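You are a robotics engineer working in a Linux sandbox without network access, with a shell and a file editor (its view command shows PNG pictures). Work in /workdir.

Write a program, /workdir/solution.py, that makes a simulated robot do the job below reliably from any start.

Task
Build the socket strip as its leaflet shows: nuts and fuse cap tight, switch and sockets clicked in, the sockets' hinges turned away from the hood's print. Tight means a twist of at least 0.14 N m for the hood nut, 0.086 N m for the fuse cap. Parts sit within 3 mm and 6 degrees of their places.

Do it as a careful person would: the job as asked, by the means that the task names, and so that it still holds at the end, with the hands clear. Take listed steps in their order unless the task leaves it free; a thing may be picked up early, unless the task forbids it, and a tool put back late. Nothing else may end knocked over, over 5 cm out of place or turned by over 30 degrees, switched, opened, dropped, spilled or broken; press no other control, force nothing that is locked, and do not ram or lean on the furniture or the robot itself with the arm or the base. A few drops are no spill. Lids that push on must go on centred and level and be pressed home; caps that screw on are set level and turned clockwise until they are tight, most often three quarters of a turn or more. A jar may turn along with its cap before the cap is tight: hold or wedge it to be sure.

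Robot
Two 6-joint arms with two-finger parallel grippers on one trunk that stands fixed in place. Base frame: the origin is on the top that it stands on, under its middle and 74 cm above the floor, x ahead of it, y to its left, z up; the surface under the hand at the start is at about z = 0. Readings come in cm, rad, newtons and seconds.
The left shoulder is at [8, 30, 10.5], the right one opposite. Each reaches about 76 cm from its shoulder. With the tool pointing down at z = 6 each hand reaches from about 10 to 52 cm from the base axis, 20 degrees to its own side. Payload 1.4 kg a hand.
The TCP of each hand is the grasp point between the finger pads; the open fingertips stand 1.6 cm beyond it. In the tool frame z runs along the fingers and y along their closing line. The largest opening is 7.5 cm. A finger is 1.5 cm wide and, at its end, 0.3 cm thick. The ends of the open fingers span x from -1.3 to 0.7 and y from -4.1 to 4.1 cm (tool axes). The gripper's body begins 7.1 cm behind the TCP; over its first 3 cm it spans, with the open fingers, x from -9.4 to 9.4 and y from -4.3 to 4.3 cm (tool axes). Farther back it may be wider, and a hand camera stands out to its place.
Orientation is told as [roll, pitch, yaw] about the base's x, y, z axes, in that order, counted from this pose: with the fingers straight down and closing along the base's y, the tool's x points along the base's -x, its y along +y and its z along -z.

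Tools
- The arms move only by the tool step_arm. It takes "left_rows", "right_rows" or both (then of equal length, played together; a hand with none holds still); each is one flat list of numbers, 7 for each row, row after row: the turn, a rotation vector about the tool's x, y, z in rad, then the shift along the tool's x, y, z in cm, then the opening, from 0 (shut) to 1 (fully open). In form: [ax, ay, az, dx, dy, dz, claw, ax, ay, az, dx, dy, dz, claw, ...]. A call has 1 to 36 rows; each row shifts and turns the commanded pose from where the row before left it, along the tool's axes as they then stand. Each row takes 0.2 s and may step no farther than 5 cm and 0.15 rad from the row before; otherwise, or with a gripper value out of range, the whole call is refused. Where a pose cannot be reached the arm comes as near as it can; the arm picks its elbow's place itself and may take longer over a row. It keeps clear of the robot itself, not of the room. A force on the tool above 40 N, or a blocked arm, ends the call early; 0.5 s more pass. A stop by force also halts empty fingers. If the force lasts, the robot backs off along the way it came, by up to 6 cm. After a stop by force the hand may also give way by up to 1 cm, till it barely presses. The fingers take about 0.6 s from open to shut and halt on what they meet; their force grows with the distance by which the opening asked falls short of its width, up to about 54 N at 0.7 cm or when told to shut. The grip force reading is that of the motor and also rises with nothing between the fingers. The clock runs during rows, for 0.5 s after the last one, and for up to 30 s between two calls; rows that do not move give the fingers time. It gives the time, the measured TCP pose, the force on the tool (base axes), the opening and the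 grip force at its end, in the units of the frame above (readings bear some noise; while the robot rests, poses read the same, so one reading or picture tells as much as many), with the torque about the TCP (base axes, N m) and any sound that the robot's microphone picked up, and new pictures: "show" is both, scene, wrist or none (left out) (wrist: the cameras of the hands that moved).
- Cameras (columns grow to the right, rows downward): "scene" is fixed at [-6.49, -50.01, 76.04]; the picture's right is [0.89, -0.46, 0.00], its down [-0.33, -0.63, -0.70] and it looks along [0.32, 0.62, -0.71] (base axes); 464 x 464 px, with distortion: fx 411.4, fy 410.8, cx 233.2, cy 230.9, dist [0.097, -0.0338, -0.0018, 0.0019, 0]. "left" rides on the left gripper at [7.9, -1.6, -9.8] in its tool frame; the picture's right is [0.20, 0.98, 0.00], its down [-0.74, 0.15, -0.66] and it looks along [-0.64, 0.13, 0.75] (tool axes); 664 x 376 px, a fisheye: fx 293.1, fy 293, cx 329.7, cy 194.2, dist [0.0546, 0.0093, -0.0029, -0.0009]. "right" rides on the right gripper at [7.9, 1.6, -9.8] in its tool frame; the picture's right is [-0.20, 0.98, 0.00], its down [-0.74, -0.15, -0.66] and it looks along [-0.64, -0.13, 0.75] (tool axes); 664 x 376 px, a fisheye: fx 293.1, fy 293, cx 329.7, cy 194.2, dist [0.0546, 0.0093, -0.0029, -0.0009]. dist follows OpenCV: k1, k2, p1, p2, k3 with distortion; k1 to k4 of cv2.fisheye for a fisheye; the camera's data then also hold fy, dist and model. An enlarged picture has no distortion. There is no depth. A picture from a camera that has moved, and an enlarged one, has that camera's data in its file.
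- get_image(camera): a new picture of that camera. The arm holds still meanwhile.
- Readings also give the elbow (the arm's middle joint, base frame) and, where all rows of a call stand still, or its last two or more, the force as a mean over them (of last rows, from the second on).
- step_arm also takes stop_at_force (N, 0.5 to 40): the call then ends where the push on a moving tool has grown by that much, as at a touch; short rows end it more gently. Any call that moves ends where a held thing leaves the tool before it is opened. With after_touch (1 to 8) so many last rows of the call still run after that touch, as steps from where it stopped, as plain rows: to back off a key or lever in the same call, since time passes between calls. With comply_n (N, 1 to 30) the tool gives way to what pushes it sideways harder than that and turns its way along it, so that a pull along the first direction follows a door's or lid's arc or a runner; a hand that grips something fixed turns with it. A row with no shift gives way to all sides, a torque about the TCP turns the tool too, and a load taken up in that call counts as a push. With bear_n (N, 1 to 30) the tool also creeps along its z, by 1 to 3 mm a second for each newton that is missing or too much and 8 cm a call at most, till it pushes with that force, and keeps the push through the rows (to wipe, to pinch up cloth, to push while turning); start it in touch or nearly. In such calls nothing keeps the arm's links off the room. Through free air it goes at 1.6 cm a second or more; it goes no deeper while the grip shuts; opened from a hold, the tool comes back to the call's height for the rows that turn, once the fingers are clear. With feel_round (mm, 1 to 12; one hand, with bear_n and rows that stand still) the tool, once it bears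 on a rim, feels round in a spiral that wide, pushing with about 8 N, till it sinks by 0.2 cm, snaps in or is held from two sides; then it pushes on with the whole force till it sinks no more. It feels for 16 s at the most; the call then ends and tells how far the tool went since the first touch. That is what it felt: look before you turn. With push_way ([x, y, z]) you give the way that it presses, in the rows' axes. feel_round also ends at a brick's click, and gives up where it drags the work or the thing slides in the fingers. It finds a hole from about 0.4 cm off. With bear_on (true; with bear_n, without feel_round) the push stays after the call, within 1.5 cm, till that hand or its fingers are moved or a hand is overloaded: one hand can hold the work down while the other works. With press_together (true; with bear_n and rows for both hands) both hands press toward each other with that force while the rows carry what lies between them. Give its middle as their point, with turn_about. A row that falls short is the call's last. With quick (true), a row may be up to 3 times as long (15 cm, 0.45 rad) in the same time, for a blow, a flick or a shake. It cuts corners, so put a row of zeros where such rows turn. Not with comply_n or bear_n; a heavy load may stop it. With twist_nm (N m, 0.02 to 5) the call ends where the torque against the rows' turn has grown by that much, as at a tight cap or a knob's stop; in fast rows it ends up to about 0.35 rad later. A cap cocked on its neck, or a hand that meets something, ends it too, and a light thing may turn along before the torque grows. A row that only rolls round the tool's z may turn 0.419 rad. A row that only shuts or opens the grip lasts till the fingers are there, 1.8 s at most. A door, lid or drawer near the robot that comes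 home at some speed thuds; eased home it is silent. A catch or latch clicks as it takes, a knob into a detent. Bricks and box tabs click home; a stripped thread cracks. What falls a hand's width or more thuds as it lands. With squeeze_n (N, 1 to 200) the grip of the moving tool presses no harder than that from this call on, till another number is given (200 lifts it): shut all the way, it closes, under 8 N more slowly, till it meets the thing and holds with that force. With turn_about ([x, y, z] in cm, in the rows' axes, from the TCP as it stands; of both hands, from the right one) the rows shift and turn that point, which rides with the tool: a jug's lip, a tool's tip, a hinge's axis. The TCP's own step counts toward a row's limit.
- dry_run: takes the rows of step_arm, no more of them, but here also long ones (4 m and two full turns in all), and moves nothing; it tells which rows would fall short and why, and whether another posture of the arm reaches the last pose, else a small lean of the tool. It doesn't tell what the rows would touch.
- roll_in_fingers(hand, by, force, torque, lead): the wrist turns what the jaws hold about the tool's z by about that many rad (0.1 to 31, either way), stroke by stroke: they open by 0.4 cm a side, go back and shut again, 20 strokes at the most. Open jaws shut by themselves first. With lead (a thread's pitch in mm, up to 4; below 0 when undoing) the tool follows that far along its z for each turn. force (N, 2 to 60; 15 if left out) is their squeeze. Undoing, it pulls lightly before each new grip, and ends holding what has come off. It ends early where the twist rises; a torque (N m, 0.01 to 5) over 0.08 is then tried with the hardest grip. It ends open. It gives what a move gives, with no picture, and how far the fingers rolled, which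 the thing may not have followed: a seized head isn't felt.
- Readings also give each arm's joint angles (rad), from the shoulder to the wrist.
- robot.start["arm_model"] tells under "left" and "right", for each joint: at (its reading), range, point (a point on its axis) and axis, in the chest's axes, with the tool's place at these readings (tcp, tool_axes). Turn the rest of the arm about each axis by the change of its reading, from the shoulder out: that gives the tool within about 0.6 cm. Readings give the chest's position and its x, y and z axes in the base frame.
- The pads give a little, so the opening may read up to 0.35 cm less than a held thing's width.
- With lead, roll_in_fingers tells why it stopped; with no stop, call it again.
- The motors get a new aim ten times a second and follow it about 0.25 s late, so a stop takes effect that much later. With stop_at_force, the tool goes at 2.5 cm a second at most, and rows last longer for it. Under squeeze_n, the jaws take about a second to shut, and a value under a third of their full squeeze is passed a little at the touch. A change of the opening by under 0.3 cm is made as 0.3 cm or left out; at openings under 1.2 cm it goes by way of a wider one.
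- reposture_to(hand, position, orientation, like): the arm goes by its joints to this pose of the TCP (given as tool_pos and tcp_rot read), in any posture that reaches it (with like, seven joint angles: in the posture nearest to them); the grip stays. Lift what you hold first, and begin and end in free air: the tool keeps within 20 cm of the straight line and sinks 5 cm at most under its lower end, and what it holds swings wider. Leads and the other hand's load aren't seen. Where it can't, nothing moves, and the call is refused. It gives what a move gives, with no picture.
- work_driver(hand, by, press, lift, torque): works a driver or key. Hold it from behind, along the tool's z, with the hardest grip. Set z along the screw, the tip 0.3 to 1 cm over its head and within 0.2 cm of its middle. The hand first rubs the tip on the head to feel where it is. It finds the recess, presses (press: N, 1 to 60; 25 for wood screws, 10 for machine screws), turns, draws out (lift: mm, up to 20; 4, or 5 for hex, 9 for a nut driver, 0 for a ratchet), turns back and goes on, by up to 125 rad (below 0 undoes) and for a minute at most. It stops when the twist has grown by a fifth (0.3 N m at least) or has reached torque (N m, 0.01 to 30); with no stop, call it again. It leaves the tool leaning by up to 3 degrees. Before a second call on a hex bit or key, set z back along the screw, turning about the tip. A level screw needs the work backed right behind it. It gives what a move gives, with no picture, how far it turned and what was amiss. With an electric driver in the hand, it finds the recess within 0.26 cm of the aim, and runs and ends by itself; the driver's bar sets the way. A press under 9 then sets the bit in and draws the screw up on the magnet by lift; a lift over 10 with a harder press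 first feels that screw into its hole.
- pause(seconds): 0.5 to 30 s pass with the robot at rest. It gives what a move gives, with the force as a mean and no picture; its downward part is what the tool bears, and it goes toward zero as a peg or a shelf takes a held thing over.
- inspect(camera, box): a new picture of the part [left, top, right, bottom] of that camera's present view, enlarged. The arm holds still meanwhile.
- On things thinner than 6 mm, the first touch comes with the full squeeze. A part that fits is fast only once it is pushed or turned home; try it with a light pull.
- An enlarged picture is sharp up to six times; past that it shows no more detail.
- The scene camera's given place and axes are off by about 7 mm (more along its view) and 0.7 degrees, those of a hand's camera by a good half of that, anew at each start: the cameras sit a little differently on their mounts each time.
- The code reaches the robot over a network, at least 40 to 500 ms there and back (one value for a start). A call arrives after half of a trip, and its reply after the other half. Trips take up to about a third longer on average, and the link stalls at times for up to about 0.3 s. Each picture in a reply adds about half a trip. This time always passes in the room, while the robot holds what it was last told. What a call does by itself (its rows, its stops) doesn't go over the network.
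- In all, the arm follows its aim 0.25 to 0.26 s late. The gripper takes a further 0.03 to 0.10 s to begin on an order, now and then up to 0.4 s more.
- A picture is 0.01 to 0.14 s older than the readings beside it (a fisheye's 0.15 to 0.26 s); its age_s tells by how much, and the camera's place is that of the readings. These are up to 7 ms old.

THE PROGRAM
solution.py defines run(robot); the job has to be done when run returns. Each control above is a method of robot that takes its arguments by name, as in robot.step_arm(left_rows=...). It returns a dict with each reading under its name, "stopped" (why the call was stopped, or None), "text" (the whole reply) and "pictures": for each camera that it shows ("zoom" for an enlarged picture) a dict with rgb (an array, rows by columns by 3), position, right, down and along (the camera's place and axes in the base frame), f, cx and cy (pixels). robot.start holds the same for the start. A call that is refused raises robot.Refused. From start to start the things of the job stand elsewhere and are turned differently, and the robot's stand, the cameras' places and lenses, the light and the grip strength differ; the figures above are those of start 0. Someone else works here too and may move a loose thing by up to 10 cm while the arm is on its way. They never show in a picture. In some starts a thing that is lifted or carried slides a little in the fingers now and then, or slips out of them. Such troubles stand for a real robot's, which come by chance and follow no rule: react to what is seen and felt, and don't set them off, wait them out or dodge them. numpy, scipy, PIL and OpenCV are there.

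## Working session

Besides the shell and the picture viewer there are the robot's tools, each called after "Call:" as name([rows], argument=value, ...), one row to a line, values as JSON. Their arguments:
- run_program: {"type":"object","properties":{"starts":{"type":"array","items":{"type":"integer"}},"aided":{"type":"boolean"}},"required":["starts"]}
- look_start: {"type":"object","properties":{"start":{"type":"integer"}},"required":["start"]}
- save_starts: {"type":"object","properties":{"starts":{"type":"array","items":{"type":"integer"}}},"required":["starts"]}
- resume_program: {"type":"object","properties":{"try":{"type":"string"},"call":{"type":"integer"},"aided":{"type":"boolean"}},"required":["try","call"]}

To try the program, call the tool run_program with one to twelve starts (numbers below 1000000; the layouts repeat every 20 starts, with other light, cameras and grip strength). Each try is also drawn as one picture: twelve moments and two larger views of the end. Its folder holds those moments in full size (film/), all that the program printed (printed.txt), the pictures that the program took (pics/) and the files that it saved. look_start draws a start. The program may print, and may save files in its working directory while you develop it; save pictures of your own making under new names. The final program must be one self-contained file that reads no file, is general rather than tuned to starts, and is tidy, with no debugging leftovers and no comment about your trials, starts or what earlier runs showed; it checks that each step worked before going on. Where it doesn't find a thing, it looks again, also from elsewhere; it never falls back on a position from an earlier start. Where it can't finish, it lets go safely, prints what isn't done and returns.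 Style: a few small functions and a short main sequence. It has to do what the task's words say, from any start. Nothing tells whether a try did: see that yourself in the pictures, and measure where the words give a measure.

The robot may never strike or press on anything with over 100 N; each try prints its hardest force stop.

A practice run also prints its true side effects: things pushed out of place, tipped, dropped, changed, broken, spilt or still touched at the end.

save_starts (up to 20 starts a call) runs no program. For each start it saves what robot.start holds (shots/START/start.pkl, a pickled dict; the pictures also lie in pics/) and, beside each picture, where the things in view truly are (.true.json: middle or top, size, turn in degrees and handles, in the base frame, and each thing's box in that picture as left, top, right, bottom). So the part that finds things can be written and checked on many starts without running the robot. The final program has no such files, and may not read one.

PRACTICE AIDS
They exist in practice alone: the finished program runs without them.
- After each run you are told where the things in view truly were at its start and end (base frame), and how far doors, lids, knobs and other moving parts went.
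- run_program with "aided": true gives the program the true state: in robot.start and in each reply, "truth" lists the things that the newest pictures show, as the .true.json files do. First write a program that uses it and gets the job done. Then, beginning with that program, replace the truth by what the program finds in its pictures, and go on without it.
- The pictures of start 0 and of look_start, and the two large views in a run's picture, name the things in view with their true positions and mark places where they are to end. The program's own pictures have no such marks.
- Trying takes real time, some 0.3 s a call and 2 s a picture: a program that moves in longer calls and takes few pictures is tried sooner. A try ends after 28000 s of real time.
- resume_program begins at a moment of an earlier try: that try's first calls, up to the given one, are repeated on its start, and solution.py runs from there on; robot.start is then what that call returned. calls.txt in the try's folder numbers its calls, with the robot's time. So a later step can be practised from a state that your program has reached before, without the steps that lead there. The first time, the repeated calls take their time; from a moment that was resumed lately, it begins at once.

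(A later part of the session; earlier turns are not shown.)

```bash
cd /workdir && cat src/f_parts.py src/g_top.py src/h_scene.py src/i_motion.py
```

```text
# ---------------------------------------------------------------- the parts and where they are


class Part:
    """A part of the kit. It is at frame; seat is its place on the strip, and it looks the same each symmetry degrees."""

    def __init__(self, kind, shape, symmetry, seat=None, name=None):
        self.kind, self.name, self.shape, self.symmetry, self.seat = kind, name or kind, shape, symmetry, seat
        self.low, self.high = shape.points.min(0), shape.points.max(0)
        self.radius = norm(shape.points[:, :2], axis=1).max()
        self.frame = None

    @property
    def body(self):
        return Body(self.shape, self.frame)

    @property
    def middle(self):
        return apply(self.frame, (self.low + self.high) / 2)

    def is_near(self, frame, distance, degrees):
        turn, period = heading(inv(self.frame) @ frame), self.symmetry or 1
        return norm((frame - self.frame)[:2, 3]) < distance and abs((turn + period / 2) % period - period / 2) < degrees


def kit():
    """The parts in the order in which the leaflet puts them on the base."""
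    bars = [Part("bar", bar_shape(colour), 180, shift(4.2, y, 0.3), f"{name} bar") for name, (y, colour) in LANES.items()]
    return [*bars,
            Part("gland", gland_shape(), 360, shift(-15, 0, 0.3)),
            Part("block", block_shape(), 180, shift(SWITCH_X, 0, 0.3)),
            Part("hood", hood_shape(), 360, shift(z=0.3)),
            *(Part("nut", nut_shape(), 0, shift(x, 0, 4.1)) for x in STUDS),
            Part("fuse", fuse_shape(), 0, shift(TUBE, 0, 2.4)),
            Part("cap", cap_shape(), 0, shift(TUBE, 0, 4.27)),
            Part("switch", switch_shape(), 360, shift(SWITCH_X, 0, 2.32)),
            *(Part("socket", socket_shape(), 360, shift(x, 0, 1.77)) for x in SOCKET_XS)]


def flat(frame):
    return shift(*frame[:2, 3]) @ spin(z=heading(frame))


class Calibration:
    """A Kalman filter over the arms' errors and the places of the parts that lie on the table."""

    def __init__(self, arms, parts):
        self.arms = arms
        self.rows = {arm: slice(9 * i, 9 * i + 9) for i, arm in enumerate(arms)}
        self.rows.update({part: slice(18 + 3 * i, 21 + 3 * i) for i, part in enumerate(parts)})
        self.spread = np.zeros((18 + 3 * len(parts),) * 2)
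        self.last = {arm: arm.read for arm in arms}
        for arm in arms:
            # In the posture that an arm starts in, its offsets turn the tool but hardly shift it.
            causes = np.eye(9)
            causes[6:, :6] = -arm.chain.motion(arm.read)[1][:3]
            causes *= [0.01, 0.02, 0.025, 0.06, 0.03, 0.04, 0.3, 0.2, 0.25]
            self.spread[self.rows[arm], self.rows[arm]] = causes @ causes.T
        for part in parts:
            self.forget(part)

    def forget(self, part, distance=1.0, degrees=8.0):
        rows = self.rows[part]
        self.spread[rows], self.spread[:, rows] = 0, 0
        self.spread[rows, rows] = np.diag(np.square([distance, distance, np.radians(degrees)]))

    def doubt(self, arm):
        """By how many rad an arm's hand may be turned from where it is thought to be."""
        rates = np.c_[arm.chain.motion(arm.read)[1][3:], np.zeros((3, 3))]
        return np.sqrt(np.trace(rates @ self.spread[self.rows[arm], self.rows[arm]] @ rates.T) / 2)

    def expect(self, picture, part):
        """How the part's pose as seen changes with the filter's numbers, and that pose's covariance."""
        arm = picture.arm
        own = self.rows[arm].start + np.arange(6)
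        self.spread[own, own] += 0.003 ** 2 * np.minimum(norm(picture.read - self.last[arm]), 1)
        self.last[arm] = picture.read
        motion = arm.chain.motion(picture.read + arm.error[:6])[1]
        shifts = motion[:3] + np.cross(motion[3:].T, part.frame[:3, 3] - picture.tool[:3, 3]).T
        back = part.frame[:3, :3].T
        rates = np.zeros((6, len(self.spread)))
        rates[:, self.rows[arm]] = -np.block([[back @ shifts, back], [back @ motion[3:], np.zeros((3, 3))]])
        rates[[0, 1, 5], self.rows[part]] = np.eye(3)
        ray = np.r_[apply(inv(part.frame), picture.eye) * 0.015 / part.radius, 0, 0, 0]
        return rates, rates @ self.spread @ rates.T + np.outer(ray, ray) + leeway(0.06, 0.2 + 1 / part.radius)

    def learn(self, picture, part, fit):
        rates, spread = self.expect(picture, part)
        gain = self.spread @ rates.T @ inv(spread)
        change = gain @ twist(inv(part.frame) @ fit.frame)
        self.spread -= gain @ (spread - inv(fit.info)) @ gain.T
        for thing, rows in self.rows.items():
            if thing in self.arms:
                thing.error = thing.error + change[rows]
            elif thing.frame is not None:
                thing.frame = thing.frame @ pose([*change[rows][:2], 0], [0, 0, change[rows][2]])
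        picture.update()


def find_fingers(picture):
    """Correct the place of a hand's camera by where the fingers show in its picture."""
    fingers = picture.fingers._replace(blind=False)
    _, frame = slide(picture, fingers, [], 1.3)
    fit = refine(picture, fingers._replace(frame=frame), [], frame, leeway(0.6, 0.3), (20, 12, 6, 3))
    if fit.quality > GOOD:
        picture.arm.mount = inv(fit.frame) @ picture.frame
    return fit.quality > GOOD
# ---------------------------------------------------------------- spotting parts by colour, as seen from above

GRID = 3  # points per cm
# The colour by which each part is spotted, and the height at which it shows.
SIGNS = {"base": (FLOOR, 0.4), "leaflet": (WOOD, 1.4), "hood": (WHITE, 3.6), "strip": (WHITE, 3.9),
         "socket": (NAVY, 3.1), "switch": (RED, 2.4), "block": (ORANGE, 1.3), "cap": (YELLOW, 1.3),
         "holder": (WOOD, 1.2), "gland": (BLACK, 1.5), "nut": (BLACK, 1),
         **{f"{name} bar": (colour, 0.6) for name, (_, colour) in LANES.items()}}


def tones(colours):
    """Two hues, which shadows leave alone, and the brightness of colours."""
    return np.log(np.asarray(colours, np.float32) + 8) @ np.float32([[1, 0, 1 / 3], [-1, -1, 1 / 3], [0, 1, 1 / 3]])


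def level_grid(low, high, z):
    return np.stack(np.meshgrid(*[np.arange(a, b, 1 / GRID) for a, b in zip(low, high)], z), -1)[:, :, 0]


def visibility(picture, points):
    """How well a picture shows each point of a grid: best from right above, not at all behind the hand."""
    way = points - picture.eye
    free = cv2.remap(picture.free, picture.pixels(points).astype(np.float32), None, cv2.INTER_NEAREST)
    return free * (way @ picture.frame[:3, 2] > 1) * (way[..., 2] / norm(way, axis=2)) ** 4


def likeness(pictures, points, colour):
    """How much each point of a grid has the colour, from 0 to 1."""
    key, total, weights = tones(colour), 0, 1e-4
    tolerance = np.r_[[0.025 + 0.46 * norm((key - tones(MAT))[:2])] * 2, 0.8]
    for picture in pictures:
        seen = cv2.remap(picture.tones, picture.pixels(points).astype(np.float32), None, cv2.INTER_LINEAR)
        weight = visibility(picture, points) ** 2
        total, weights = total + weight * np.exp(-np.square((seen - key) / tolerance).sum(2)), weights + weight
    return np.float32(total / weights)


def stencil(patch, yaw):
    """A filter that counts for the footprint of a patch of points at the yaw, and against the ring round it."""
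    half = int((norm(patch[:, :2], axis=1).max() + 2) * GRID)
    inside = np.zeros((2 * half + 1,) * 2, np.uint8)
    corners = apply(spin(z=yaw), patch)[:, :2] * GRID + half
    cv2.fillConvexPoly(inside, cv2.convexHull(np.int32(corners * 16)), 1, shift=4)
    away = cv2.distanceTransform(1 - inside, cv2.DIST_L2, 3) / GRID
    ring = (away > 0.7) & (away < 1.8)
    return np.float32(inside / inside.sum() - ring / ring.sum())


def likely_places(pictures, part, middle, reach, others):
    """The few places within reach of the middle that look most like the part: a score and frames to try for each."""
    colour, height = SIGNS[part.name]
    patch = np.vstack([solid.points for solid in part.shape.solids if solid.colour == colour])
    centre = (patch.min(0) + patch.max(0)) / 2 * [1, 1, 0]
    points = level_grid(middle - reach - part.radius, middle + reach + part.radius, height)
    field = likeness(pictures, points, colour)
    for other in others:
        local = apply(inv(other.frame), points)[..., :2]
        field[((local > other.low[:2] - 0.2) & (local < other.high[:2] + 0.2)).all(2)] = 0
    yaws, step = (np.arange(0, 180, 3), 180) if part.radius > 4 else ([0, 45, 90, 135], 30)
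    scores = np.array([cv2.filter2D(field, -1, stencil(patch - centre, yaw), borderType=cv2.BORDER_CONSTANT) for yaw in yaws])
    best = scores.max(0) * (np.abs(points[..., :2] - middle) < reach).all(2)
    places, least = [], max(0.55 * best.max(), 0.08)
    while len(places) < 5 and best.max() > least:
        at = np.unravel_index(best.argmax(), best.shape)
        place = shift(*points[at][:2]) @ spin(z=yaws[scores[:, at[0], at[1]].argmax()])
        places.append((best[at], [place @ spin(z=turn) @ shift(*-centre) for turn in range(0, part.symmetry or 1, step)]))
        best[norm(points - points[at], axis=2) < 1.5 + part.radius / 3] = 0
    return places


def clarity(picture, part, frame):
    """How well a picture would show the part at the frame."""
    return visibility(picture, apply(frame, part.shape.points)[None]).mean()
# ---------------------------------------------------------------- what is known of the workplace


def best(fits):
    return max(fits, key=lambda fit: fit.quality)


class Scene:
    """The arms and the parts. Parts that are seated become one shape with the strip."""

    def __init__(self, robot):
        self.robot = robot
        self.arms = [Arm(robot, hand) for hand in ("left", "right")]
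        self.strip, self.holder = Part("base", base_shape(), 360), Part("holder", holder_shape(), 90)
        self.leaflet, self.kit = Part("leaflet", leaflet_shape(), 360), kit()
        self.fuse = next(part for part in self.kit if part.kind == "fuse")
        self.parts = [self.strip, self.leaflet, self.holder, *self.kit]
        self.calibration = Calibration(self.arms, self.parts)
        self.seated, self.fixtures = [], []
        self.add_fixtures(mount_shapes(), shift())

    def add_fixtures(self, shapes, frame):
        for shape in shapes:
            self.fixtures.append(Part("fixture", shape, 360))
            self.fixtures[-1].frame = frame

    def lying(self, but=None):
        """The parts that are known to be on the table."""
        held = [arm.load for arm in self.arms]
        return [part for part in self.parts if part.frame is not None and part is not but and part not in held]

    def obstacles(self, but):
        return self.lying(but) + self.fixtures

    def seat(self, part):
        self.seated.append(part)
        part.frame = None
        solids = [moved(each.seat, solid) for each in self.seated for solid in each.shape.solids]
        self.strip.shape = Shape(solids + base_shape().solids)
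        if part.kind == "hood":
            self.strip.name = "strip"

    def around(self, picture, body):
        """The bodies that may hide a body in the picture, or show behind it."""
        arm = picture.arm
        bodies = [part.body for part in self.lying()]
        if arm.load:
            bodies.append(Body(arm.load.shape, picture.tool @ arm.grip))
        low, high = picture.bounds(body)
        near = [picture.fingers]
        for other in bodies:
            first, last = picture.bounds(other)
            if other.shape is not body.shape and (first < high).all() and (last > low).all():
                near.append(other)
        return near

    def match(self, picture, body, spread):
        """Fit a body whose pose has this covariance: roughly first if it may be far off."""
        others, prior = self.around(picture, body), body.frame
        reach = min(2.5 * np.sqrt(np.diag(spread)[:3].max()), np.ptp(body.shape.points, axis=0).max() / 2 + 0.3, 4)
        if reach > 0.6:
            body = body._replace(frame=slide(picture, body, others, reach)[1])
        return refine(picture, body, others, prior, spread, (20, 12, 6, 3))

    def measure(self, picture, part, least=GOOD):
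        """Fit a part where it is thought to be; a good fit corrects its place and the arm's error."""
        fit = self.match(picture, part.body, self.calibration.expect(picture, part)[1])
        seen = inv(picture.tool) @ fit.frame
        if fit.quality > least:
            self.calibration.learn(picture, part, fit)
        return fit._replace(frame=picture.tool @ seen)

    def spot(self, pictures, part, middle, reach):
        """The best fit of a part that stands on the table within reach of the middle."""
        found = [(0, Fit(None, 0, 0, None))]
        for score, frames in likely_places(pictures, part, middle[:2], reach, self.obstacles(but=part)):
            picture = max(pictures, key=lambda picture: clarity(picture, part, frames[0]))
            doubt = np.degrees(self.calibration.doubt(picture.arm))
            spread = leeway([0.5, 0.5, 0.12 + 0.3 * doubt], [1 + doubt, 1 + doubt, 10 if part.radius < 4 else 3])
            fit = best(self.match(picture, Body(part.shape, frame), spread) for frame in frames)
            found.append((score + fit.quality * (fit.count > 15), fit))
        return max(found, key=lambda pair: pair[0])[1]

    def place(self, part, frame, pictures):
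        """Take a part to stand at about the frame, and measure it in the pictures that show it."""
        part.frame = flat(frame)
        self.calibration.forget(part, 3, 10)
        for picture in sorted(pictures, key=lambda picture: -clarity(picture, part, part.frame))[:8]:
            if (visibility(picture, apply(part.frame, part.shape.points)[None]) > 0.1).mean() > 0.75:
                self.measure(picture, part)
                for each in pictures:
                    each.update()
        if part is self.holder:
            self.fuse.frame = part.frame @ shift(z=0.4)
# ---------------------------------------------------------------- moving

CRUISE = 7.5  # the height at which fingertips and loads cross the table
ROOM = 0.04  # rad that joints keep from their limits


def lowest(arm, frame):
    """The height of the lowest point of the hand and its load with the tool at the frame."""
    points = hand_shape(round(arm.opening, 1)).points
    if arm.load:
        points = np.vstack([points, apply(arm.grip, arm.load.shape.points)])
    return apply(frame, points)[:, 2].min()


def raised(arm, frame, height=CRUISE):
    """The frame lifted till all is above the height, and leaned outward as far as the joints need it."""
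    x, y, _ = frame[:3, 3] - arm.chain.foot
    axis = np.array([y, -x, 0]) / np.hypot(x, y)
    for inward, lean in itertools.product((0, 3, 6), np.radians(np.arange(0, 50, 2))):
        leaned = pose(frame[:3, 3] + inward * np.cross(axis, [0, 0, 1]), pose(turn=axis * lean)[:3, :3] @ frame[:3, :3])
        leaned = shift(z=max(height - lowest(arm, leaned), 0)) @ leaned
        if arm.room(leaned) > ROOM / 2:
            return leaned
    raise Failure("the arm cannot rise there")


def straight(arm, start, end, step=2.5):
    """Joint angles along the straight way between two frames."""
    way = twist(inv(start) @ end)
    count = 1 + int(max(norm(way[:3]) / step, norm(way[3:]) / 0.14))
    frames = [start @ pose(*np.split(way * share / count, 2)) for share in range(1, count)]
    return [*(arm.solve(frame) for frame in frames if arm.room(frame) > -1), arm.solve(end)]


def leading(arm, route):
    """The route with its end pushed on by as much as friction keeps the joints back."""
    before = [arm.read, *route][-2]
    return [*route[:-1], route[-1] + DRAG * np.tanh((route[-1] - before) / 0.003)]


def upright_way(arm, frame):
    """Joint angles from the frame straight up, as far as the joints allow, and on to the height for crossing."""
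    top = raised(arm, frame)
    rungs = [shift(z=z) @ frame for z in np.arange(0, min(top[2, 3] - frame[2, 3], 4.6), 1.5)]
    rungs = [frame, *itertools.takewhile(lambda rung: arm.room(rung) > 0, rungs[1:])]
    return [*map(arm.solve, rungs), *straight(arm, rungs[-1], top)]


def way_to(arm, frame):
    """The route up, across the table and down to the frame."""
    up, down = upright_way(arm, arm.tool), upright_way(arm, frame)[::-1]
    between = np.linspace(up[-1], down[0], 2 + int(np.abs(up[-1] - down[0]).max() / 0.4))[1:-1]
    return [*up[1:], *(arm.solve(raised(arm, arm.tool_at(angles), CRUISE - 0.5)) for angles in between), *down]


def travel(arm, frame):
    route = leading(arm, way_to(arm, frame))
    if not arm.play([*route, route[-1]]):
        raise Failure("the arm was stopped on its way")


def move(arm, frame, step=2.5, **options):
    return arm.play(leading(arm, straight(arm, arm.tool, frame, step)), **options)


def shaking(route, first, last, shoulder=1.0):
    """The route with a shake on it that frees the joints from friction; its size goes from first to last."""
    sizes = np.linspace(first, last, len(route)) * (-1) ** np.arange(len(route))
    return [*(np.array(route) + sizes[:, None] * DRAG * [1, shoulder, -1, 1, 1, 1]), route[-1]]


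def settle(arm, frame, tolerance=0.08, tries=3):
    """Bring the tool right to the frame."""
    goal = aim = arm.solve(frame)
    for _ in range(tries):
        miss = twist(inv(frame) @ arm.tool)
        if norm(miss[:2]) < tolerance and abs(miss[2]) < 2 * tolerance and norm(miss[3:]) < 0.01:
            break
        arm.play(shaking([aim] * 8, 1.8, 0.6))
        aim = aim + 0.5 * (goal - arm.read)


def ease_up(arm, height):
    """Rise straight up with the joints kept free, so that the hand does not swerve."""
    arm.play(shaking(straight(arm, arm.tool, shift(z=height) @ arm.tool, 0.35), 1.2, 1.2))


def pushing(arm, angles, force):
    """The aim that makes the soft joints push the tool down with the force while they stand at the angles."""
    return angles - force * arm.chain.motion(angles + arm.error[:6])[1][2] / STIFFNESS


def press(arm, force):
    """Push straight down with the force, and let up again."""
    arm.play([pushing(arm, arm.read, share * force) for share in (0.2, 0.4, 0.6, 0.8, 1, 1, 1)])
    arm.play([pushing(arm, arm.read, share * force) for share in (0.6, 0.3, 0)])


def set_fingers(arm, opening, **options):
    arm.opening = opening
    arm.play([arm.aim], **options)


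def park(arm):
    """Fold the arm up, out of the other's way."""
    side = np.sign(arm.chain.foot[1])
    spot = pointing(arm.chain.foot + [21, 5 * side, 21], 13 * side, 30)
    if norm((arm.tool - spot)[:3, 3]) > 4:
        travel(arm, spot)
```

```bash
cd /workdir && cat src/j_plan.py src/k_search.py src/l_work.py
```

```text
# ---------------------------------------------------------------- choosing an arm and a grip

# In a part's frame: where the fingertips go, which way the tool faces, and the part's width between the fingers.
Hold = namedtuple("Hold", "tips yaw width")
HOLDS = {
    "bar": [Hold((0, 0, 0.3), yaw, 0.6) for yaw in (0, 180)],
    "gland": [Hold((-2.05, 0, 0.7), 0, 2.77), Hold((-1.5, 0, 0.75), 180, 2.77)],
    "block": [Hold((0, 0, 0.7), yaw, 1.8 if yaw % 180 else 3.8) for yaw in range(0, 360, 90)],
    "hood": [Hold((0, 0, 1.6), yaw, 6) for yaw in (0, 180)],
    "nut": [Hold((0, 0, 0.3), yaw, 2.14) for yaw in range(0, 360, 30)],
    "fuse": [Hold((0, 0, 2.1), yaw, 0.6) for yaw in range(0, 360, 30)],
    "cap": [Hold((0, 0, 0.6), yaw, 1.94) for yaw in range(0, 360, 30)],
    "switch": [Hold((0, 0, 1.35), yaw, 3.3) for yaw in (0, 180)],
    "socket": [Hold((0, 0, 2.95), yaw, 4.35) for yaw in (90, 270)],
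}
TILTS, LEANS = (0, 10, 20, 30, 40, -15, -30), (0, 8, -8, 16, -16)
# The hand comes to a part with a lean to one side, which the part takes on as the fingers close; a tilt stays.
Grip = namedtuple("Grip", "cost arm hold tilt lean gape goal", defaults=[0, 0, None, None])


def tool_for(hold, tilt=0, lean=0):
    """The tool's pose in the part's frame, tilted about the fingers' closing line and leaned to a side."""
    rise = np.abs(np.sin(np.radians([tilt, lean]))) @ [0.5, hold.width / 3 * (hold.tips[2] < 1)]
    return shift(z=rise) @ pointing(hold.tips, hold.yaw, tilt) @ spin(x=lean) @ shift(z=-FINGERTIP)


def clearance(scene, part, tool, width):
    """The gap, up to 1 cm, between the hand and everything but the part."""
    hand = hand_shape(round(width, 1))
    gap = min(1, 3 * apply(tool, hand.points)[:, 2].min())
    for other in scene.obstacles(but=part):
        if other.shape.gap(apply(inv(other.frame), tool[None, :3, 3]), 17) < 17:
            gap = other.shape.gap(apply(inv(other.frame) @ tool, hand.wire), gap)
            gap = hand.gap(apply(inv(tool) @ other.frame, other.shape.points), gap)
    return gap


def risk(scene, arm, part, tool, width, rise=2.5):
    """How undesirable it is to have the hand there and rise from there: infinite if it cannot be."""
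    room = arm.room(tool)
    room = min(room, arm.room(shift(z=rise) @ tool)) if room > ROOM else 0
    gap = clearance(scene, part, tool, width) if room > ROOM else 0
    if gap < 0.05:
        return np.inf
    snags = sum(np.exp(-norm(arm.solve(tool) - snag) ** 2 / 0.15) for snag in arm.snags)
    cramped = max(15 - norm((tool[:3, 3] - arm.chain.foot)[:2]), 0) / 2
    return 0.15 / room + 10 * (1 - gap) ** 3 + 20 * snags + cramped


def ranked(grips):
    return sorted((grip for grip in grips if grip.cost < np.inf), key=lambda grip: grip.cost)


def taking(scene, part, start, grips, most=8):
    """The best of the grips that can be had with the part at the start; among others the fingers open less."""
    found = []
    leans = LEANS if part.symmetry else [0]
    for grip in ranked(grip._replace(cost=grip.cost + (lean / 6) ** 2, lean=lean) for grip in grips for lean in leans):
        if len(found) >= most and grip.cost > found[most - 1].cost:
            break
        for spare, extra in ((1.4, 0), (0.7, 2)):
            gape = min(grip.hold.width + spare, WIDEST)
            cost = risk(scene, grip.arm, part, start @ tool_for(grip.hold, grip.tilt, grip.lean), gape, 1.8)
            found = ranked([*found, grip._replace(cost=grip.cost + cost + extra, gape=gape)])
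            if cost < 3:
                break
    return found[:most]


def leaving(scene, part, grip, goals):
    """The grip with the best of the goals for it to leave the part at."""
    tool = tool_for(grip.hold, grip.tilt)
    costs = [risk(scene, grip.arm, part, goal @ tool, grip.hold.width + 0.3) for goal in goals]
    return grip._replace(cost=grip.cost + min(costs), goal=goals[np.argmin(costs)])


def seating_grips(scene, part):
    """The grips with which the part can be brought to the mouth of its seat: upright, unless the part is round."""
    mouth = shift(z=FITS[part.kind].entry) @ scene.strip.frame @ part.seat
    goals = [mouth @ spin(z=turn) for turn in range(0, 360, part.symmetry or 30)]
    holds, grips = HOLDS[part.kind], []
    for arm, tilt in itertools.product(scene.arms, [0] if part.symmetry else TILTS[:3]):
        if part.symmetry:
            grips += [leaving(scene, part, Grip(0, arm, hold), goals) for hold in holds]
        elif part.kind == "fuse" or len(yaw_span(arm, apply(mouth, (0, 0, 0.5)))) > 12:
            grip = leaving(scene, part, Grip((tilt / 8) ** 2, arm, holds[0], tilt), goals)
            grips += [grip._replace(hold=hold, goal=grip.goal @ spin(z=-hold.yaw)) for hold in holds]
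    return ranked(grips)


def yaw_span(arm, point):
    """The longest run of headings, clockwise in steps of 10 degrees, in which the hand can stand over a point."""
    runs = itertools.groupby(range(360, -361, -10), lambda yaw: arm.room(pointing(point, yaw)) > 0.08)
    return max((list(yaws) for fine, yaws in runs if fine), key=len, default=[])


def free_places(scene, part):
    """Poses on the open table between the arms and the strip where the part would have room."""
    x, y = scene.strip.frame[:2, 3]
    spots = itertools.product(np.arange(17, x + 13, 2.0), np.arange(y - 28, y + 28, 2.0))
    places = [shift(*spot) @ spin(z=turn) for spot in spots for turn in range(0, 360, 30)]
    outline = part.shape.points * [1, 1, 0] if part.radius > 4 else disc(part.radius, [0], MAT, sides=8).points
    outline = np.vstack([outline * share + [0, 0, 0.2] for share in (0, 0.3, 0.6, 1)])[::1 + len(outline) // 20]
    points = np.array([apply(place, outline) for place in places])
    room = np.full(len(places), 2.5)
    for other in scene.obstacles(but=part):
        local = apply(inv(other.frame), points)
        outside = np.maximum(other.low - local, local - other.high)[..., :2]
        room = np.minimum(room, norm(np.maximum(outside, 0), axis=2).min(1))
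    return [place for place, gap in zip(places, room) if gap >= max(np.sort(room)[-200], 1)]


def relay_grips(scene, part, seating):
    """Grips that bring the part to a free place from which a seating grip can take it."""
    grips = [Grip((tilt / 15) ** 2, arm, hold, tilt) for arm in scene.arms for hold in HOLDS[part.kind] for tilt in TILTS]
    places, seating, found = free_places(scene, part), seating if part.symmetry else seating[:1], []
    ease = [max(grip.arm.room(place @ tool_for(grip.hold, grip.tilt)) for grip in seating) for place in places]
    for grip in taking(scene, part, part.frame, grips):
        tool = tool_for(grip.hold, grip.tilt)
        merit = [min(room, grip.arm.room(place @ tool), 0.3) - 0.002 * norm((place - part.frame)[:2, 3])
                 for place, room in zip(places, ease)]
        goals = [places[index] for index in np.argsort(merit)[-12:]]
        goals = [goal for goal in goals if any(then.cost < seating[0].cost + 3 for then in taking(scene, part, goal, seating, 1))]
        found += [leaving(scene, part, grip, goals)] if goals else []
    return ranked(found)


def can_reach(scene, arm, tool):
    """Whether the arm can get to a pose without meeting the robot, once the other arm is out of the way."""
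    for other in scene.arms:
        if other is not arm:
            park(other)
    with contextlib.suppress(Failure):
        return arm.allows(way_to(arm, tool))


def choose_grip(scene, part):
    """The grip to take a part with, and whether it can seat the part; if not, it has a free place as its goal."""
    seating = seating_grips(scene, part)
    options = [(grip, True) for grip in taking(scene, part, part.frame, seating)]
    if seating and part is not scene.fuse and (not options or options[0][0].cost > seating[0].cost + 6):
        options += [(grip._replace(cost=grip.cost + seating[0].cost + 3), False) for grip in relay_grips(scene, part, seating)]
    for grip, direct in sorted(options, key=lambda option: option[0].cost):
        if can_reach(scene, grip.arm, part.frame @ tool_for(grip.hold, grip.tilt, grip.lean)):
            return grip, direct
    raise Failure(f"no hand can take the {part.name}")
# ---------------------------------------------------------------- finding things

# The order in which parts are looked for: those that could be taken for others come first.
SEARCH_ORDER = ["hood", "socket", "switch", "block", "cap", "holder", "bar", "nut", "gland"]
WORK_AREA = (-26, 2.5), np.array([26, 34.5])  # its middle, from the leaflet's foot, and half its size


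def viewpoints(scene, point, earlier):
    """Arms and tool poses for looking at a point on the table: the steepest first, and not where pictures were taken."""
    options = []
    arms = [arm for arm in scene.arms if arm.load] or scene.arms
    for arm, yaw, back in itertools.product(arms, range(0, 360, 30), (0, 8, 16)):
        tool = pointing((*point[:2], 14), yaw) @ shift(x=back)
        if 17 < norm((tool[:3, 3] - arm.chain.foot)[:2]) < 54:
            with contextlib.suppress(Failure):
                tool = raised(arm, tool, 12.5)
                eye = tool @ arm.mount
                across, down, depth = apply(inv(eye), (*point[:2], 0))
                cost = norm((eye[:3, 3] - (*point[:2], 0))[:2]) + 30 * norm([across / depth, down / depth + 0.45])
                cost += sum(max(12 - norm(picture.eye - eye[:3, 3]), 0) for picture in earlier) * 3
                options.append((cost + 2 * norm(arm.solve(tool) - arm.read), arm, tool))
    return [option[1:] for option in sorted(options, key=lambda option: option[0])]


def view(scene, point, earlier=()):
    """A list with a wide picture of a point on the table; it is empty if no hand can get there."""
    for arm, tool in viewpoints(scene, point, earlier)[:12]:
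        if clearance(scene, arm.load, tool, WIDEST) == 1 and can_reach(scene, arm, tool):
            if not arm.load:
                arm.opening = WIDEST
            travel(arm, tool)
            return [arm.picture(apply(arm.tool @ arm.mount, (0, 0, 10)), 1000)]
    return []


def work_spots(scene):
    """Points from which the whole work area can be overlooked, in an order that spares the arms' ways."""
    rows = [[(x, y, 0) for x in (-40, -24, -8)][::way] for y, way in ((25, 1), (1, -1), (-23, 1))]
    return list(apply(scene.leaflet.frame, np.vstack(rows)))


def find_workplace(scene):
    """Find the base and the leaflet behind it; returns the pictures that this took."""
    pictures = []
    for y in (40, 18, -4, -26, 7, 29, 51, 18):
        pictures += view(scene, (33, y), pictures)
        if len(pictures) >= 3:
            fit = best(scene.spot([picture], scene.strip, picture.tool[:3, 3], 22) for picture in pictures)
            if fit.quality > SURE:
                scene.place(scene.strip, fit.frame, pictures)
                fit = scene.spot(pictures, scene.leaflet, scene.strip.middle + (22, 0, 0), 15)
                if fit.quality > FAIR:
                    scene.leaflet.frame = flat(fit.frame)
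                    return pictures
    raise Failure("the base and its leaflet are not to be seen")


def survey(scene):
    """Look over the work area and note where the parts are."""
    for arm in scene.arms:
        arm.reset_aim()
        park(arm)
        if not any(find_fingers(arm.picture(arm.tool[:3, 3], radius)) for radius in (5.6, 7, 4.8)):
            raise Failure(f"the {arm.hand} camera does not show its fingers")
    pictures = find_workplace(scene)
    scene.add_fixtures(neighbour_shapes(), scene.leaflet.frame)
    for point in work_spots(scene)[::-1]:
        pictures += view(scene, point)
    scene.place(scene.strip, scene.strip.frame, pictures)
    middle = apply(scene.leaflet.frame, (*WORK_AREA[0], 0))
    for kind in SEARCH_ORDER:
        for part in [part for part in scene.parts if part.kind == kind]:
            fit = scene.spot(pictures, part, middle, WORK_AREA[1])
            if fit.quality > FAIR + 0.07:
                scene.place(part, fit.frame, pictures)


def search(scene, part):
    """Find a part that is not where it was: look round that place first, and then all over the work area."""
    part = scene.holder if part is scene.fuse else part
    near = [] if part.frame is None else [part.middle] * 3
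    pictures = []
    for point in near + work_spots(scene) * 2:
        pictures += view(scene, point, pictures)
        fit = scene.spot(pictures[-3:], part, point, 14) if pictures else None
        if fit and fit.quality > (SURE if part.radius > 9 else GOOD):
            return scene.place(part, fit.frame, pictures[-3:])
    raise Failure(f"the {part.name} is not to be seen")


def confirm(scene, arm, part):
    """Look closely at a part under the hand; returns whether it lies as it was thought to, and else finds it."""
    in_holder = part is scene.fuse and part.frame[2, 3] < 1
    part = scene.holder if in_holder else part
    picture = arm.picture(part.middle, max(part.radius + 1.5, 4.5))
    scene.calibration.forget(part, 0.4, 4)
    fit = scene.match(picture, part.body, scene.calibration.expect(picture, part)[1])
    if part.frame[2, 3] < 0.2:
        rival = scene.spot([picture], part, part.middle, max(part.radius, 2.5))
        if rival.quality > max(fit.quality + 0.015, GOOD) and not part.is_near(rival.frame, 1, 15):
            scene.place(part, rival.frame, [picture])
            return False
    if fit.quality < FAIR + 0.07:
        search(scene, part)
        return False
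    scene.measure(picture, part, FAIR)
    if in_holder:
        scene.fuse.frame = part.frame @ shift(z=0.4)
    return True
# ---------------------------------------------------------------- picking and placing

SQUEEZE = {"fuse": 15, "hood": 30}
HARDEST = 200


def in_fingers(arm, along, turn):
    """The covariance of the load's pose: it can slide along the pads and turn about the closing line."""
    back = np.kron(np.eye(2), arm.grip[:3, :3].T)
    return back @ leeway([along, 0.07, 0.6 * along], [0.4, turn, 0.7]) @ back.T


def measure_load(scene, picture, along, turn):
    """Fit the part in the hand; a good fit corrects the grip."""
    arm = picture.arm
    fit = scene.match(picture, Body(arm.load.shape, picture.tool @ arm.grip), in_fingers(arm, along, turn))
    if fit.quality > GOOD:
        arm.grip = inv(picture.tool) @ fit.frame
    return fit.quality > GOOD


def look_at_load(scene, arm):
    """Find how the load lies in the fingers, even if it has slid."""
    part = arm.load
    picture = arm.picture(apply(arm.tool @ arm.grip, (part.low + part.high) / 2), max(part.radius + 1.5, 4))
    return measure_load(scene, picture, 0.2, 1) or measure_load(scene, picture, 0.6, 10)


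def grasp(arm, tool, width, squeeze):
    """Bring the open fingers round something that is so wide, and close them."""
    move(arm, shift(z=0.25) @ tool)
    settle(arm, tool, 0.12, 2)
    if norm((arm.tool - tool)[:3, 3]) > 0.5:
        arm.snags.append(arm.read)
        raise Failure(f"the {arm.hand} hand does not get to its grip")
    set_fingers(arm, 0, squeeze_n=squeeze)
    if abs(arm.width + 0.05 - width) > 0.4:
        set_fingers(arm, min(max(width, arm.width) + 1, WIDEST))
        raise Failure(f"the {arm.hand} fingers missed their grip")


def pick(scene, part, grip):
    """Take a part; returns False if it has turned out to lie elsewhere."""
    arm, tool = grip.arm, tool_for(grip.hold, grip.tilt, grip.lean)
    arm.opening = grip.gape
    travel(arm, raised(arm, part.frame @ tool, part.frame[2, 3] + part.high[2] + 1))
    if not confirm(scene, arm, part):
        return False
    grasp(arm, part.frame @ tool, grip.hold.width, SQUEEZE.get(part.kind, 45))
    # The pads square the part up and centre it; the rest is as the hand has met it.
    ideal, met = inv(tool_for(grip.hold, grip.tilt)), inv(arm.tool) @ part.frame
    along, _, down = apply(met, grip.hold.tips) - apply(ideal, grip.hold.tips)
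    arm.load, arm.grip = part, shift(along, 0, down) @ ideal
    if part is scene.fuse:
        ease_up(arm, 1.8)
    travel(arm, raised(arm, arm.tool))
    if not look_at_load(scene, arm):
        raise Failure(f"the {part.name} is not to be seen in the fingers")
    return True


def release(arm):
    """Open the fingers a little round the load."""
    part = arm.load
    part.frame, arm.load = arm.tool @ arm.grip, None
    arm.play([arm.read])
    set_fingers(arm, WIDEST if part.kind == "hood" else max(arm.width + 0.8, 1.3))


def let_go(arm):
    """Release the load and draw the fingers off it."""
    part = arm.load
    release(arm)
    ease_up(arm, apply(part.frame, part.shape.points)[:, 2].max() - lowest(arm, arm.tool) + 0.8)


def put_down(scene, arm, place):
    part = arm.load
    travel(arm, shift(z=1) @ place @ inv(arm.grip))
    arm.play(shaking(straight(arm, arm.tool, shift(z=-0.15) @ place @ inv(arm.grip), 0.2), 1.2, 0.6))
    let_go(arm)
    part.frame = flat(part.frame)


def fetch(scene, part):
    """Take the part in a grip that can seat it, by way of a free place if need be; returns the arm."""
    for _ in range(6):
        for arm in scene.arms:
            if arm.load is part:
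                return arm
        if part.frame is None:
            search(scene, part)
        grip, direct = choose_grip(scene, part)
        if direct:
            part.seat = inv(scene.strip.frame) @ shift(z=-FITS[part.kind].entry) @ grip.goal
        if pick(scene, part, grip) and not direct:
            put_down(scene, grip.arm, grip.goal)
    raise Failure(f"the {part.name} cannot be brought to hand")
```

```bash
cd /workdir && cat src/m_fit.py src/n_fasten.py src/o_main.py
```

```text
# ---------------------------------------------------------------- bringing parts into their seats

# Heights over the seat at which a part first meets it and at which it comes to rest, and the spacing of trial spots.
# A part with a square foot goes in with one corner first: that corner, its dips in degrees and how far inside it starts.
Fitting = namedtuple("Fitting", "entry rest spacing corner dips insets", defaults=[(0, 0)] * 3)
FITS = {
    "bar": Fitting(0.58, 0, 0),
    "gland": Fitting(1.8, 0, 0.06, (0.13, 1.29), (12, 8), (0.14, 0.25)),
    "block": Fitting(0.5, 0, 0.06, (0.9, 1.9), (10, 5), (0.25, 0.25)),
    "hood": Fitting(1.9, 0, 0.1),
    "nut": Fitting(1.7, 0.6, 0.08),
    "fuse": Fitting(2.63, 1.6, 0.06),
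    "cap": Fitting(0.76, 0.55, 0.055),
    "switch": Fitting(1.78, 0.7, 0.06, (0.98, 1.39), (8, 6), (0.25, 0.25)),
    "socket": Fitting(1.33, 0.2, 0.07),
}


def seat_picture(scene, arm, part):
    return arm.picture(apply(scene.strip.frame @ part.seat, (0, 0, 0.5 + FITS[part.kind].entry)),
                       min(max(part.radius + 2, 6), 12))


def look_at_seat(scene, arm, part, least=FAIR):
    """A picture of a part's seat, and where that is."""
    picture = seat_picture(scene, arm, part)
    scene.calibration.forget(scene.strip, 0.4, 2)
    strip = scene.measure(picture, scene.strip, least)
    if strip.quality < least:
        raise Failure("the strip is not where it was")
    return picture, strip.frame @ part.seat


def sight(scene, arm, least=FAIR):
    """Look at the load and the strip together; returns where the load's seat is."""
    picture, goal = look_at_seat(scene, arm, arm.load, least)
    if not measure_load(scene, picture, 0.1, 0.7):
        look_at_load(scene, arm)
    return goal


def seating(scene, arm, part, heights):
    """Look for a part that was let go at these heights over its seat; returns the seat and its pose from there."""
    picture, goal = look_at_seat(scene, arm, part)
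    fit = best(scene.match(picture, Body(part.shape, goal @ shift(z=z)), leeway([0.23, 0.2, 0.23], 3)) for z in heights)
    if fit.quality < FAIR:
        raise Failure(f"the {part.name} is not to be seen at its seat")
    part.frame = fit.frame
    return goal, inv(goal) @ fit.frame


def trace(arm, goal, tool, places, step=0.1, size=1.2):
    """Shake the tool along a line of places; they are shifts of its pose in the goal's frame."""
    places = np.array(places, float)
    way = [np.linspace(a, b, 2 + int(norm(b - a) / step))[1:] for a, b in zip(places, places[1:])]
    arm.play(shaking([arm.solve(goal @ shift(*place) @ tool) for place in np.vstack(way)], size, size))


def approach(scene, arm):
    """Carry the load to its seat; the hood stays to one side, as it would hide the strip."""
    part = arm.load
    over = shift(z=FITS[part.kind].entry + 1) @ scene.strip.frame @ part.seat @ inv(arm.grip)
    if part.kind == "hood":
        side = scene.strip.frame[:3, 1] * np.sign(scene.strip.frame[:3, 1] @ (arm.chain.foot - over[:3, 3]))
        over = raised(arm, shift(*8 * side) @ over, 6.7)
    travel(arm, over)


def hover(scene, arm):
    """Bring the load over its seat; returns where that is. In doubt, the strip is looked for from higher up."""
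    approach(scene, arm)
    try:
        goal = sight(scene, arm, SURE)
    except Failure:
        search(scene, scene.strip)
        approach(scene, arm)
        goal = sight(scene, arm)
    if arm.load.kind == "hood":
        move(arm, raised(arm, goal @ inv(arm.grip), 6.4))
        trace(arm, goal, inv(arm.grip), [(0, 0, 6), (0, 0, FITS["hood"].entry + 0.5)], 0.3)
    return goal


def is_fast(scene, arm):
    """Pull lightly at the load and set it back; returns whether the strip came along with it."""
    def height():
        picture = seat_picture(scene, arm, arm.load)
        strip = scene.match(picture, scene.strip.body, leeway([0.2, 0.2, 0.35], [2, 2, 1]))
        return (inv(strip.frame) @ picture.tool @ arm.grip)[2, 3]
    before, start = height(), arm.tool
    ease_up(arm, 0.9)
    gained = height() - before
    arm.play(shaking(straight(arm, arm.tool, shift(z=-0.1) @ start, 0.25), 1.2, 0.8))
    return gained < 0.3


def level_way(top, bottom):
    return [shift(z=z) for z in [top] * 4 + list(np.linspace(top, bottom, 8))]


def corner_way(fit, sides):
    """Poses over the seat: a corner dips in, slides into the mouth's corner, and the part comes upright."""
    keys = np.array([(-1, 0.35, 1), (-1, -0.3, 1), (0.5, -0.35, 1), (0.6, -0.65, 0), (0.3, -0.75, 0)])
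    corner, insets, dips = np.multiply(sides, [fit.corner, fit.insets, fit.dips])
    way = []
    for share in [0] * 5 + list(np.linspace(0, 4, 30)):
        inset, z, dip = (np.interp(share, range(5), column) for column in keys.T)
        way.append(shift(*corner + inset * insets, fit.entry + z) @ spin(-dip * dips[1], dip * dips[0]) @ shift(*-corner))
    return way


def corner_ways(scene, arm, goal):
    """The ways in with a corner first for which the hand has room, the best first."""
    part, fit = arm.load, FITS[arm.load.kind]
    ways = [corner_way(fit, sides) for sides in itertools.product((1, -1), repeat=2)]
    costs = [risk(scene, arm, part, goal @ shift(z=0.15) @ way[12] @ inv(arm.grip), arm.width) for way in ways]
    upright = level_way(fit.entry + 0.4, fit.entry - 0.75)
    return [ways[index] for index in np.argsort(costs) if costs[index] < np.inf] or [upright]


def peck(arm, goal, spot, way):
    """Follow a way down on a spot of the goal with the load; returns where it has got to."""
    arm.play(shaking([arm.solve(goal @ shift(*spot) @ frame @ inv(arm.grip)) for frame in way], 1.8, 1.3))
    return (inv(goal) @ arm.tool @ arm.grip)[:3, 3]


def spiral(count, spacing):
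    return spacing * np.sqrt(count) * np.array([np.cos(2.4 * count), np.sin(2.4 * count)])


def tip_in(scene, arm, goal):
    """Get a square foot into the mouth of its seat, one corner first; returns where the seat is."""
    fit, ways = FITS[arm.load.kind], corner_ways(scene, arm, goal)
    for tries in range(8):
        peck(arm, goal, spiral(tries // 2, fit.spacing), ways[tries % len(ways)])
        goal = sight(scene, arm)
        if (inv(goal) @ arm.tool @ arm.grip)[2, 3] < fit.entry - 0.33:
            return goal
    raise Failure(f"the {arm.load.name} does not enter its seat")


def tap_round(arm, goal):
    """Tap spot after spot with the load; returns where the seat is, and whether the load went into its mouth.

    How far a small part is from the camera is seen poorly, so the height of its first touch corrects that."""
    part, fit = arm.load, FITS[arm.load.kind]
    ray = (arm.tool @ arm.mount - arm.tool @ arm.grip)[:3, 3] * (part.radius < 2)
    drop, way = min(0.6 * (fit.entry - fit.rest), 0.33), level_way(fit.entry + 0.4, fit.entry - 0.75)
    for tries in range(13 if part.kind == "cap" else 8):
        error = peck(arm, goal, spiral(max(tries - 1, 0), fit.spacing), way)[2] - fit.entry
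        if error < -(drop if tries else 1.5 * drop):
            return goal, True
        if ray.any() and (error > 0.1 or not tries):
            goal = shift(*ray * error / ray[2]) @ goal
    return goal, False


def tap_in(scene, arm, goal):
    """Get the load into the mouth of its seat; returns where that is. The cap is in once its thread holds it."""
    for _ in range(3):
        goal, entered = tap_round(arm, goal)
        if is_fast(scene, arm) if arm.load.kind == "cap" else entered:
            return goal
        goal = hover(scene, arm)
    raise Failure(f"the {arm.load.name} does not enter its seat")


def sink(arm, goal):
    """Work the load down from the mouth of its seat to where it comes to rest."""
    fit, misses = FITS[arm.load.kind], 0
    place = (inv(goal) @ arm.tool @ arm.grip)[:3, 3]
    while place[2] > fit.rest + 0.2:
        way = level_way(place[2] + 0.3 * (misses > 0), max(place[2] - 0.7, fit.rest - 0.4))
        reached = peck(arm, goal, place[:2] + spiral(misses, fit.spacing), way)
        place, misses = (reached, 0) if reached[2] < max(place[2] - 0.25, fit.rest + 0.2) else (place, misses + 1)
        if misses > 12:
            raise Failure(f"the {arm.load.name} sticks in its seat")


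def insert(scene, arm):
    """Bring the load from wherever it is down into its seat."""
    goal = (tip_in if any(FITS[arm.load.kind].dips) else tap_in)(scene, arm, hover(scene, arm))
    if arm.load.kind != "cap":
        sink(arm, goal)
# ---------------------------------------------------------------- the ways in which parts are fitted

TWIST = 0.2  # N m at which a nut or the cap is left
SNAP_FORCES = (34, 40, 44)


def lay_bar(scene, arm):
    """Set a bar on its slots and nudge it till its own weight drops it in, one end after the other."""
    part, entry = arm.load, FITS["bar"].entry
    goal, side = hover(scene, arm), np.sign(arm.grip[0, 0])
    held = inv(arm.grip)
    tool = pointing((held[0, 3], 0, 0.85 + FINGERTIP), heading(held @ DOWN))
    x, touch = -0.2 * side, held[2, 3] + entry - tool[2, 3]
    trace(arm, goal, tool, [(x, 0, touch + 1), (x, 0, touch + 0.4), (x, 0, touch - 0.1)], 0.07, 1.6)
    arm.load = None
    for _ in range(6):
        set_fingers(arm, 1.0)
        trace(arm, goal, tool, [(x, y, 0) for y in (0, 0.6, -0.6, 0.6, 0)], 0.12)
        goal, off = seating(scene, arm, part, [0.3])
        if off[2, 3] < 0.36 and abs(off[2, 0]) < 0.024 and abs(off[0, 3]) < 0.15:
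            return
        side = -np.sign(off[2, 0]) if abs(off[2, 0]) > 0.024 else -np.sign(off[0, 3])
        x = (inv(goal) @ arm.tool)[0, 3] - tool[0, 3]
        push = side * 0.55 - off[0, 3] if abs(off[2, 0]) > 0.024 else side * 0.35 - off[0, 3]
        set_fingers(arm, 0, squeeze_n=6)
        trace(arm, goal, tool, [(x, 0, 0), (x + push, 0, 0)], 0.08)
        x += push - 0.15 * side
    raise Failure(f"the {part.name} does not drop into its slots")


def set_in(scene, arm):
    """Fit a part that its own weight takes home."""
    part = arm.load
    insert(scene, arm)
    let_go(arm)
    _, off = seating(scene, arm, part, [0, 0.5])
    if norm(off[:2, 3]) > 0.3 or off[2, 3] > 0.3:
        raise Failure(f"the {part.name} has not gone home")


def set_hood(scene, arm):
    insert(scene, arm)
    scene.strip.frame = flat(arm.tool @ arm.grip @ inv(arm.load.seat))
    let_go(arm)


def stroke(arm, point, width, yaws):
    """Grip a knob at the point and turn it through the yaws, pressing down so that the strip cannot turn along.

    Returns whether the twist rose on the way."""
    now = np.mean(yaws) + wrap(heading(arm.tool @ DOWN) - np.mean(yaws))
    back = np.linspace(now, yaws[0], 2 + int(abs(now - yaws[0]) / 8))
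    arm.play([arm.solve(pointing(point, yaw)) for yaw in back] + shaking([arm.solve(pointing(point, yaws[0]))] * 5, 1.8, 0.6))
    set_fingers(arm, 0, squeeze_n=HARDEST)
    if abs(arm.width + 0.1 - width) > 0.4:
        raise Failure("the fingers missed the knob")
    route = [pushing(arm, arm.solve(pointing(point, yaw)), 22) for yaw in yaws]
    arm.play(route[:1] * 2)
    stopped = not arm.play(route, twist_nm=TWIST)
    arm.play([arm.read])
    set_fingers(arm, width + 1.2)
    return stopped


def screw_on(scene, arm):
    """Fit a nut or the cap: it is tight when it is down and the twist rises again at once in a slow stroke."""
    part, hold = arm.load, HOLDS[arm.load.kind][0]
    insert(scene, arm)
    release(arm)
    set_fingers(arm, hold.width + 1.2)
    stopped = False
    for count in range(24):
        if stopped or count % 4 == 0:
            goal, off = seating(scene, arm, part, [0, 0.4])
            point = apply(goal, (0, 0, hold.tips[2] + 0.1 + FINGERTIP))
            first, *_, last = yaw_span(arm, point)
        if not stopped or off[2, 3] > 0.3:
            stopped = stroke(arm, point, hold.width, np.arange(first, last, -7.5))
        elif stopped := stroke(arm, point, hold.width, np.arange(50, -50, -3) + (first + last) / 2):
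            return ease_up(arm, 2.3)
    raise Failure(f"the {part.name} does not get tight")


def snap(scene, arm):
    """Press the load home till it holds against a light pull."""
    for force in SNAP_FORCES:
        press(arm, force)
        if is_fast(scene, arm):
            return let_go(arm)
    raise Failure(f"the {arm.load.name} does not click in")


def snap_socket(scene, arm):
    insert(scene, arm)
    set_fingers(arm, 0, squeeze_n=HARDEST)
    snap(scene, arm)


def snap_switch(scene, arm):
    """The switch is carried by its rim, but pressed home by its top, with the fingertips on the rim."""
    part, yaw = arm.load, heading(arm.grip[:3, :3].T @ DOWN[:3, :3])
    insert(scene, arm)
    let_go(arm)
    goal, off = seating(scene, arm, part, [0.1, 0.6])
    grasp(arm, goal @ shift(z=max(off[2, 3], 0)) @ tool_for(Hold((0, 0, 2.1), yaw, 2.4)), 2.4, HARDEST)
    arm.load, arm.grip = part, inv(arm.tool) @ part.frame
    snap(scene, arm)


FITTERS = {"bar": lay_bar, "gland": set_in, "block": set_in, "hood": set_hood, "nut": screw_on, "fuse": set_in,
           "cap": screw_on, "switch": snap_switch, "socket": snap_socket}
# ---------------------------------------------------------------- the job


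def take_stock(scene, part):
    """After a mishap: get the hands clear, and find the strip and a part that has left the fingers again."""
    for arm in scene.arms:
        if arm.load and arm.width < HOLDS[part.kind][0].width / 3:
            part.frame, arm.load = flat(arm.tool @ arm.grip), None
        if not arm.load and arm.opening < arm.width:
            set_fingers(arm, min(arm.width + 1, WIDEST))
        if lowest(arm, arm.tool) < 6:
            ease_up(arm, 1.5)
    search(scene, scene.strip)


def mount(scene, part):
    for attempt in range(5):
        try:
            if attempt:
                take_stock(scene, part)
            FITTERS[part.kind](scene, fetch(scene, part))
            return scene.seat(part)
        except (Failure, scene.robot.Refused) as failure:
            print(f"{part.name}: {failure}")
    raise Failure(f"the {part.name} could not be fitted")


def withdraw(scene):
    """Put down whatever is still held and fold the arms up."""
    for arm in scene.arms:
        with contextlib.suppress(Failure, scene.robot.Refused):
            if arm.load:
                put_down(scene, arm, max(free_places(scene, arm.load), key=lambda place: arm.room(place @ inv(arm.grip))))
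            park(arm)


def run(robot):
    scene = Scene(robot)
    try:
        survey(scene)
        for part in scene.kit:
            mount(scene, part)
        print("The socket strip is built.")
    except (Failure, robot.Refused) as failure:
        print(f"Stopped: {failure}. Not fitted:", ", ".join(part.name for part in scene.kit if part not in scene.seated))
    withdraw(scene)
```

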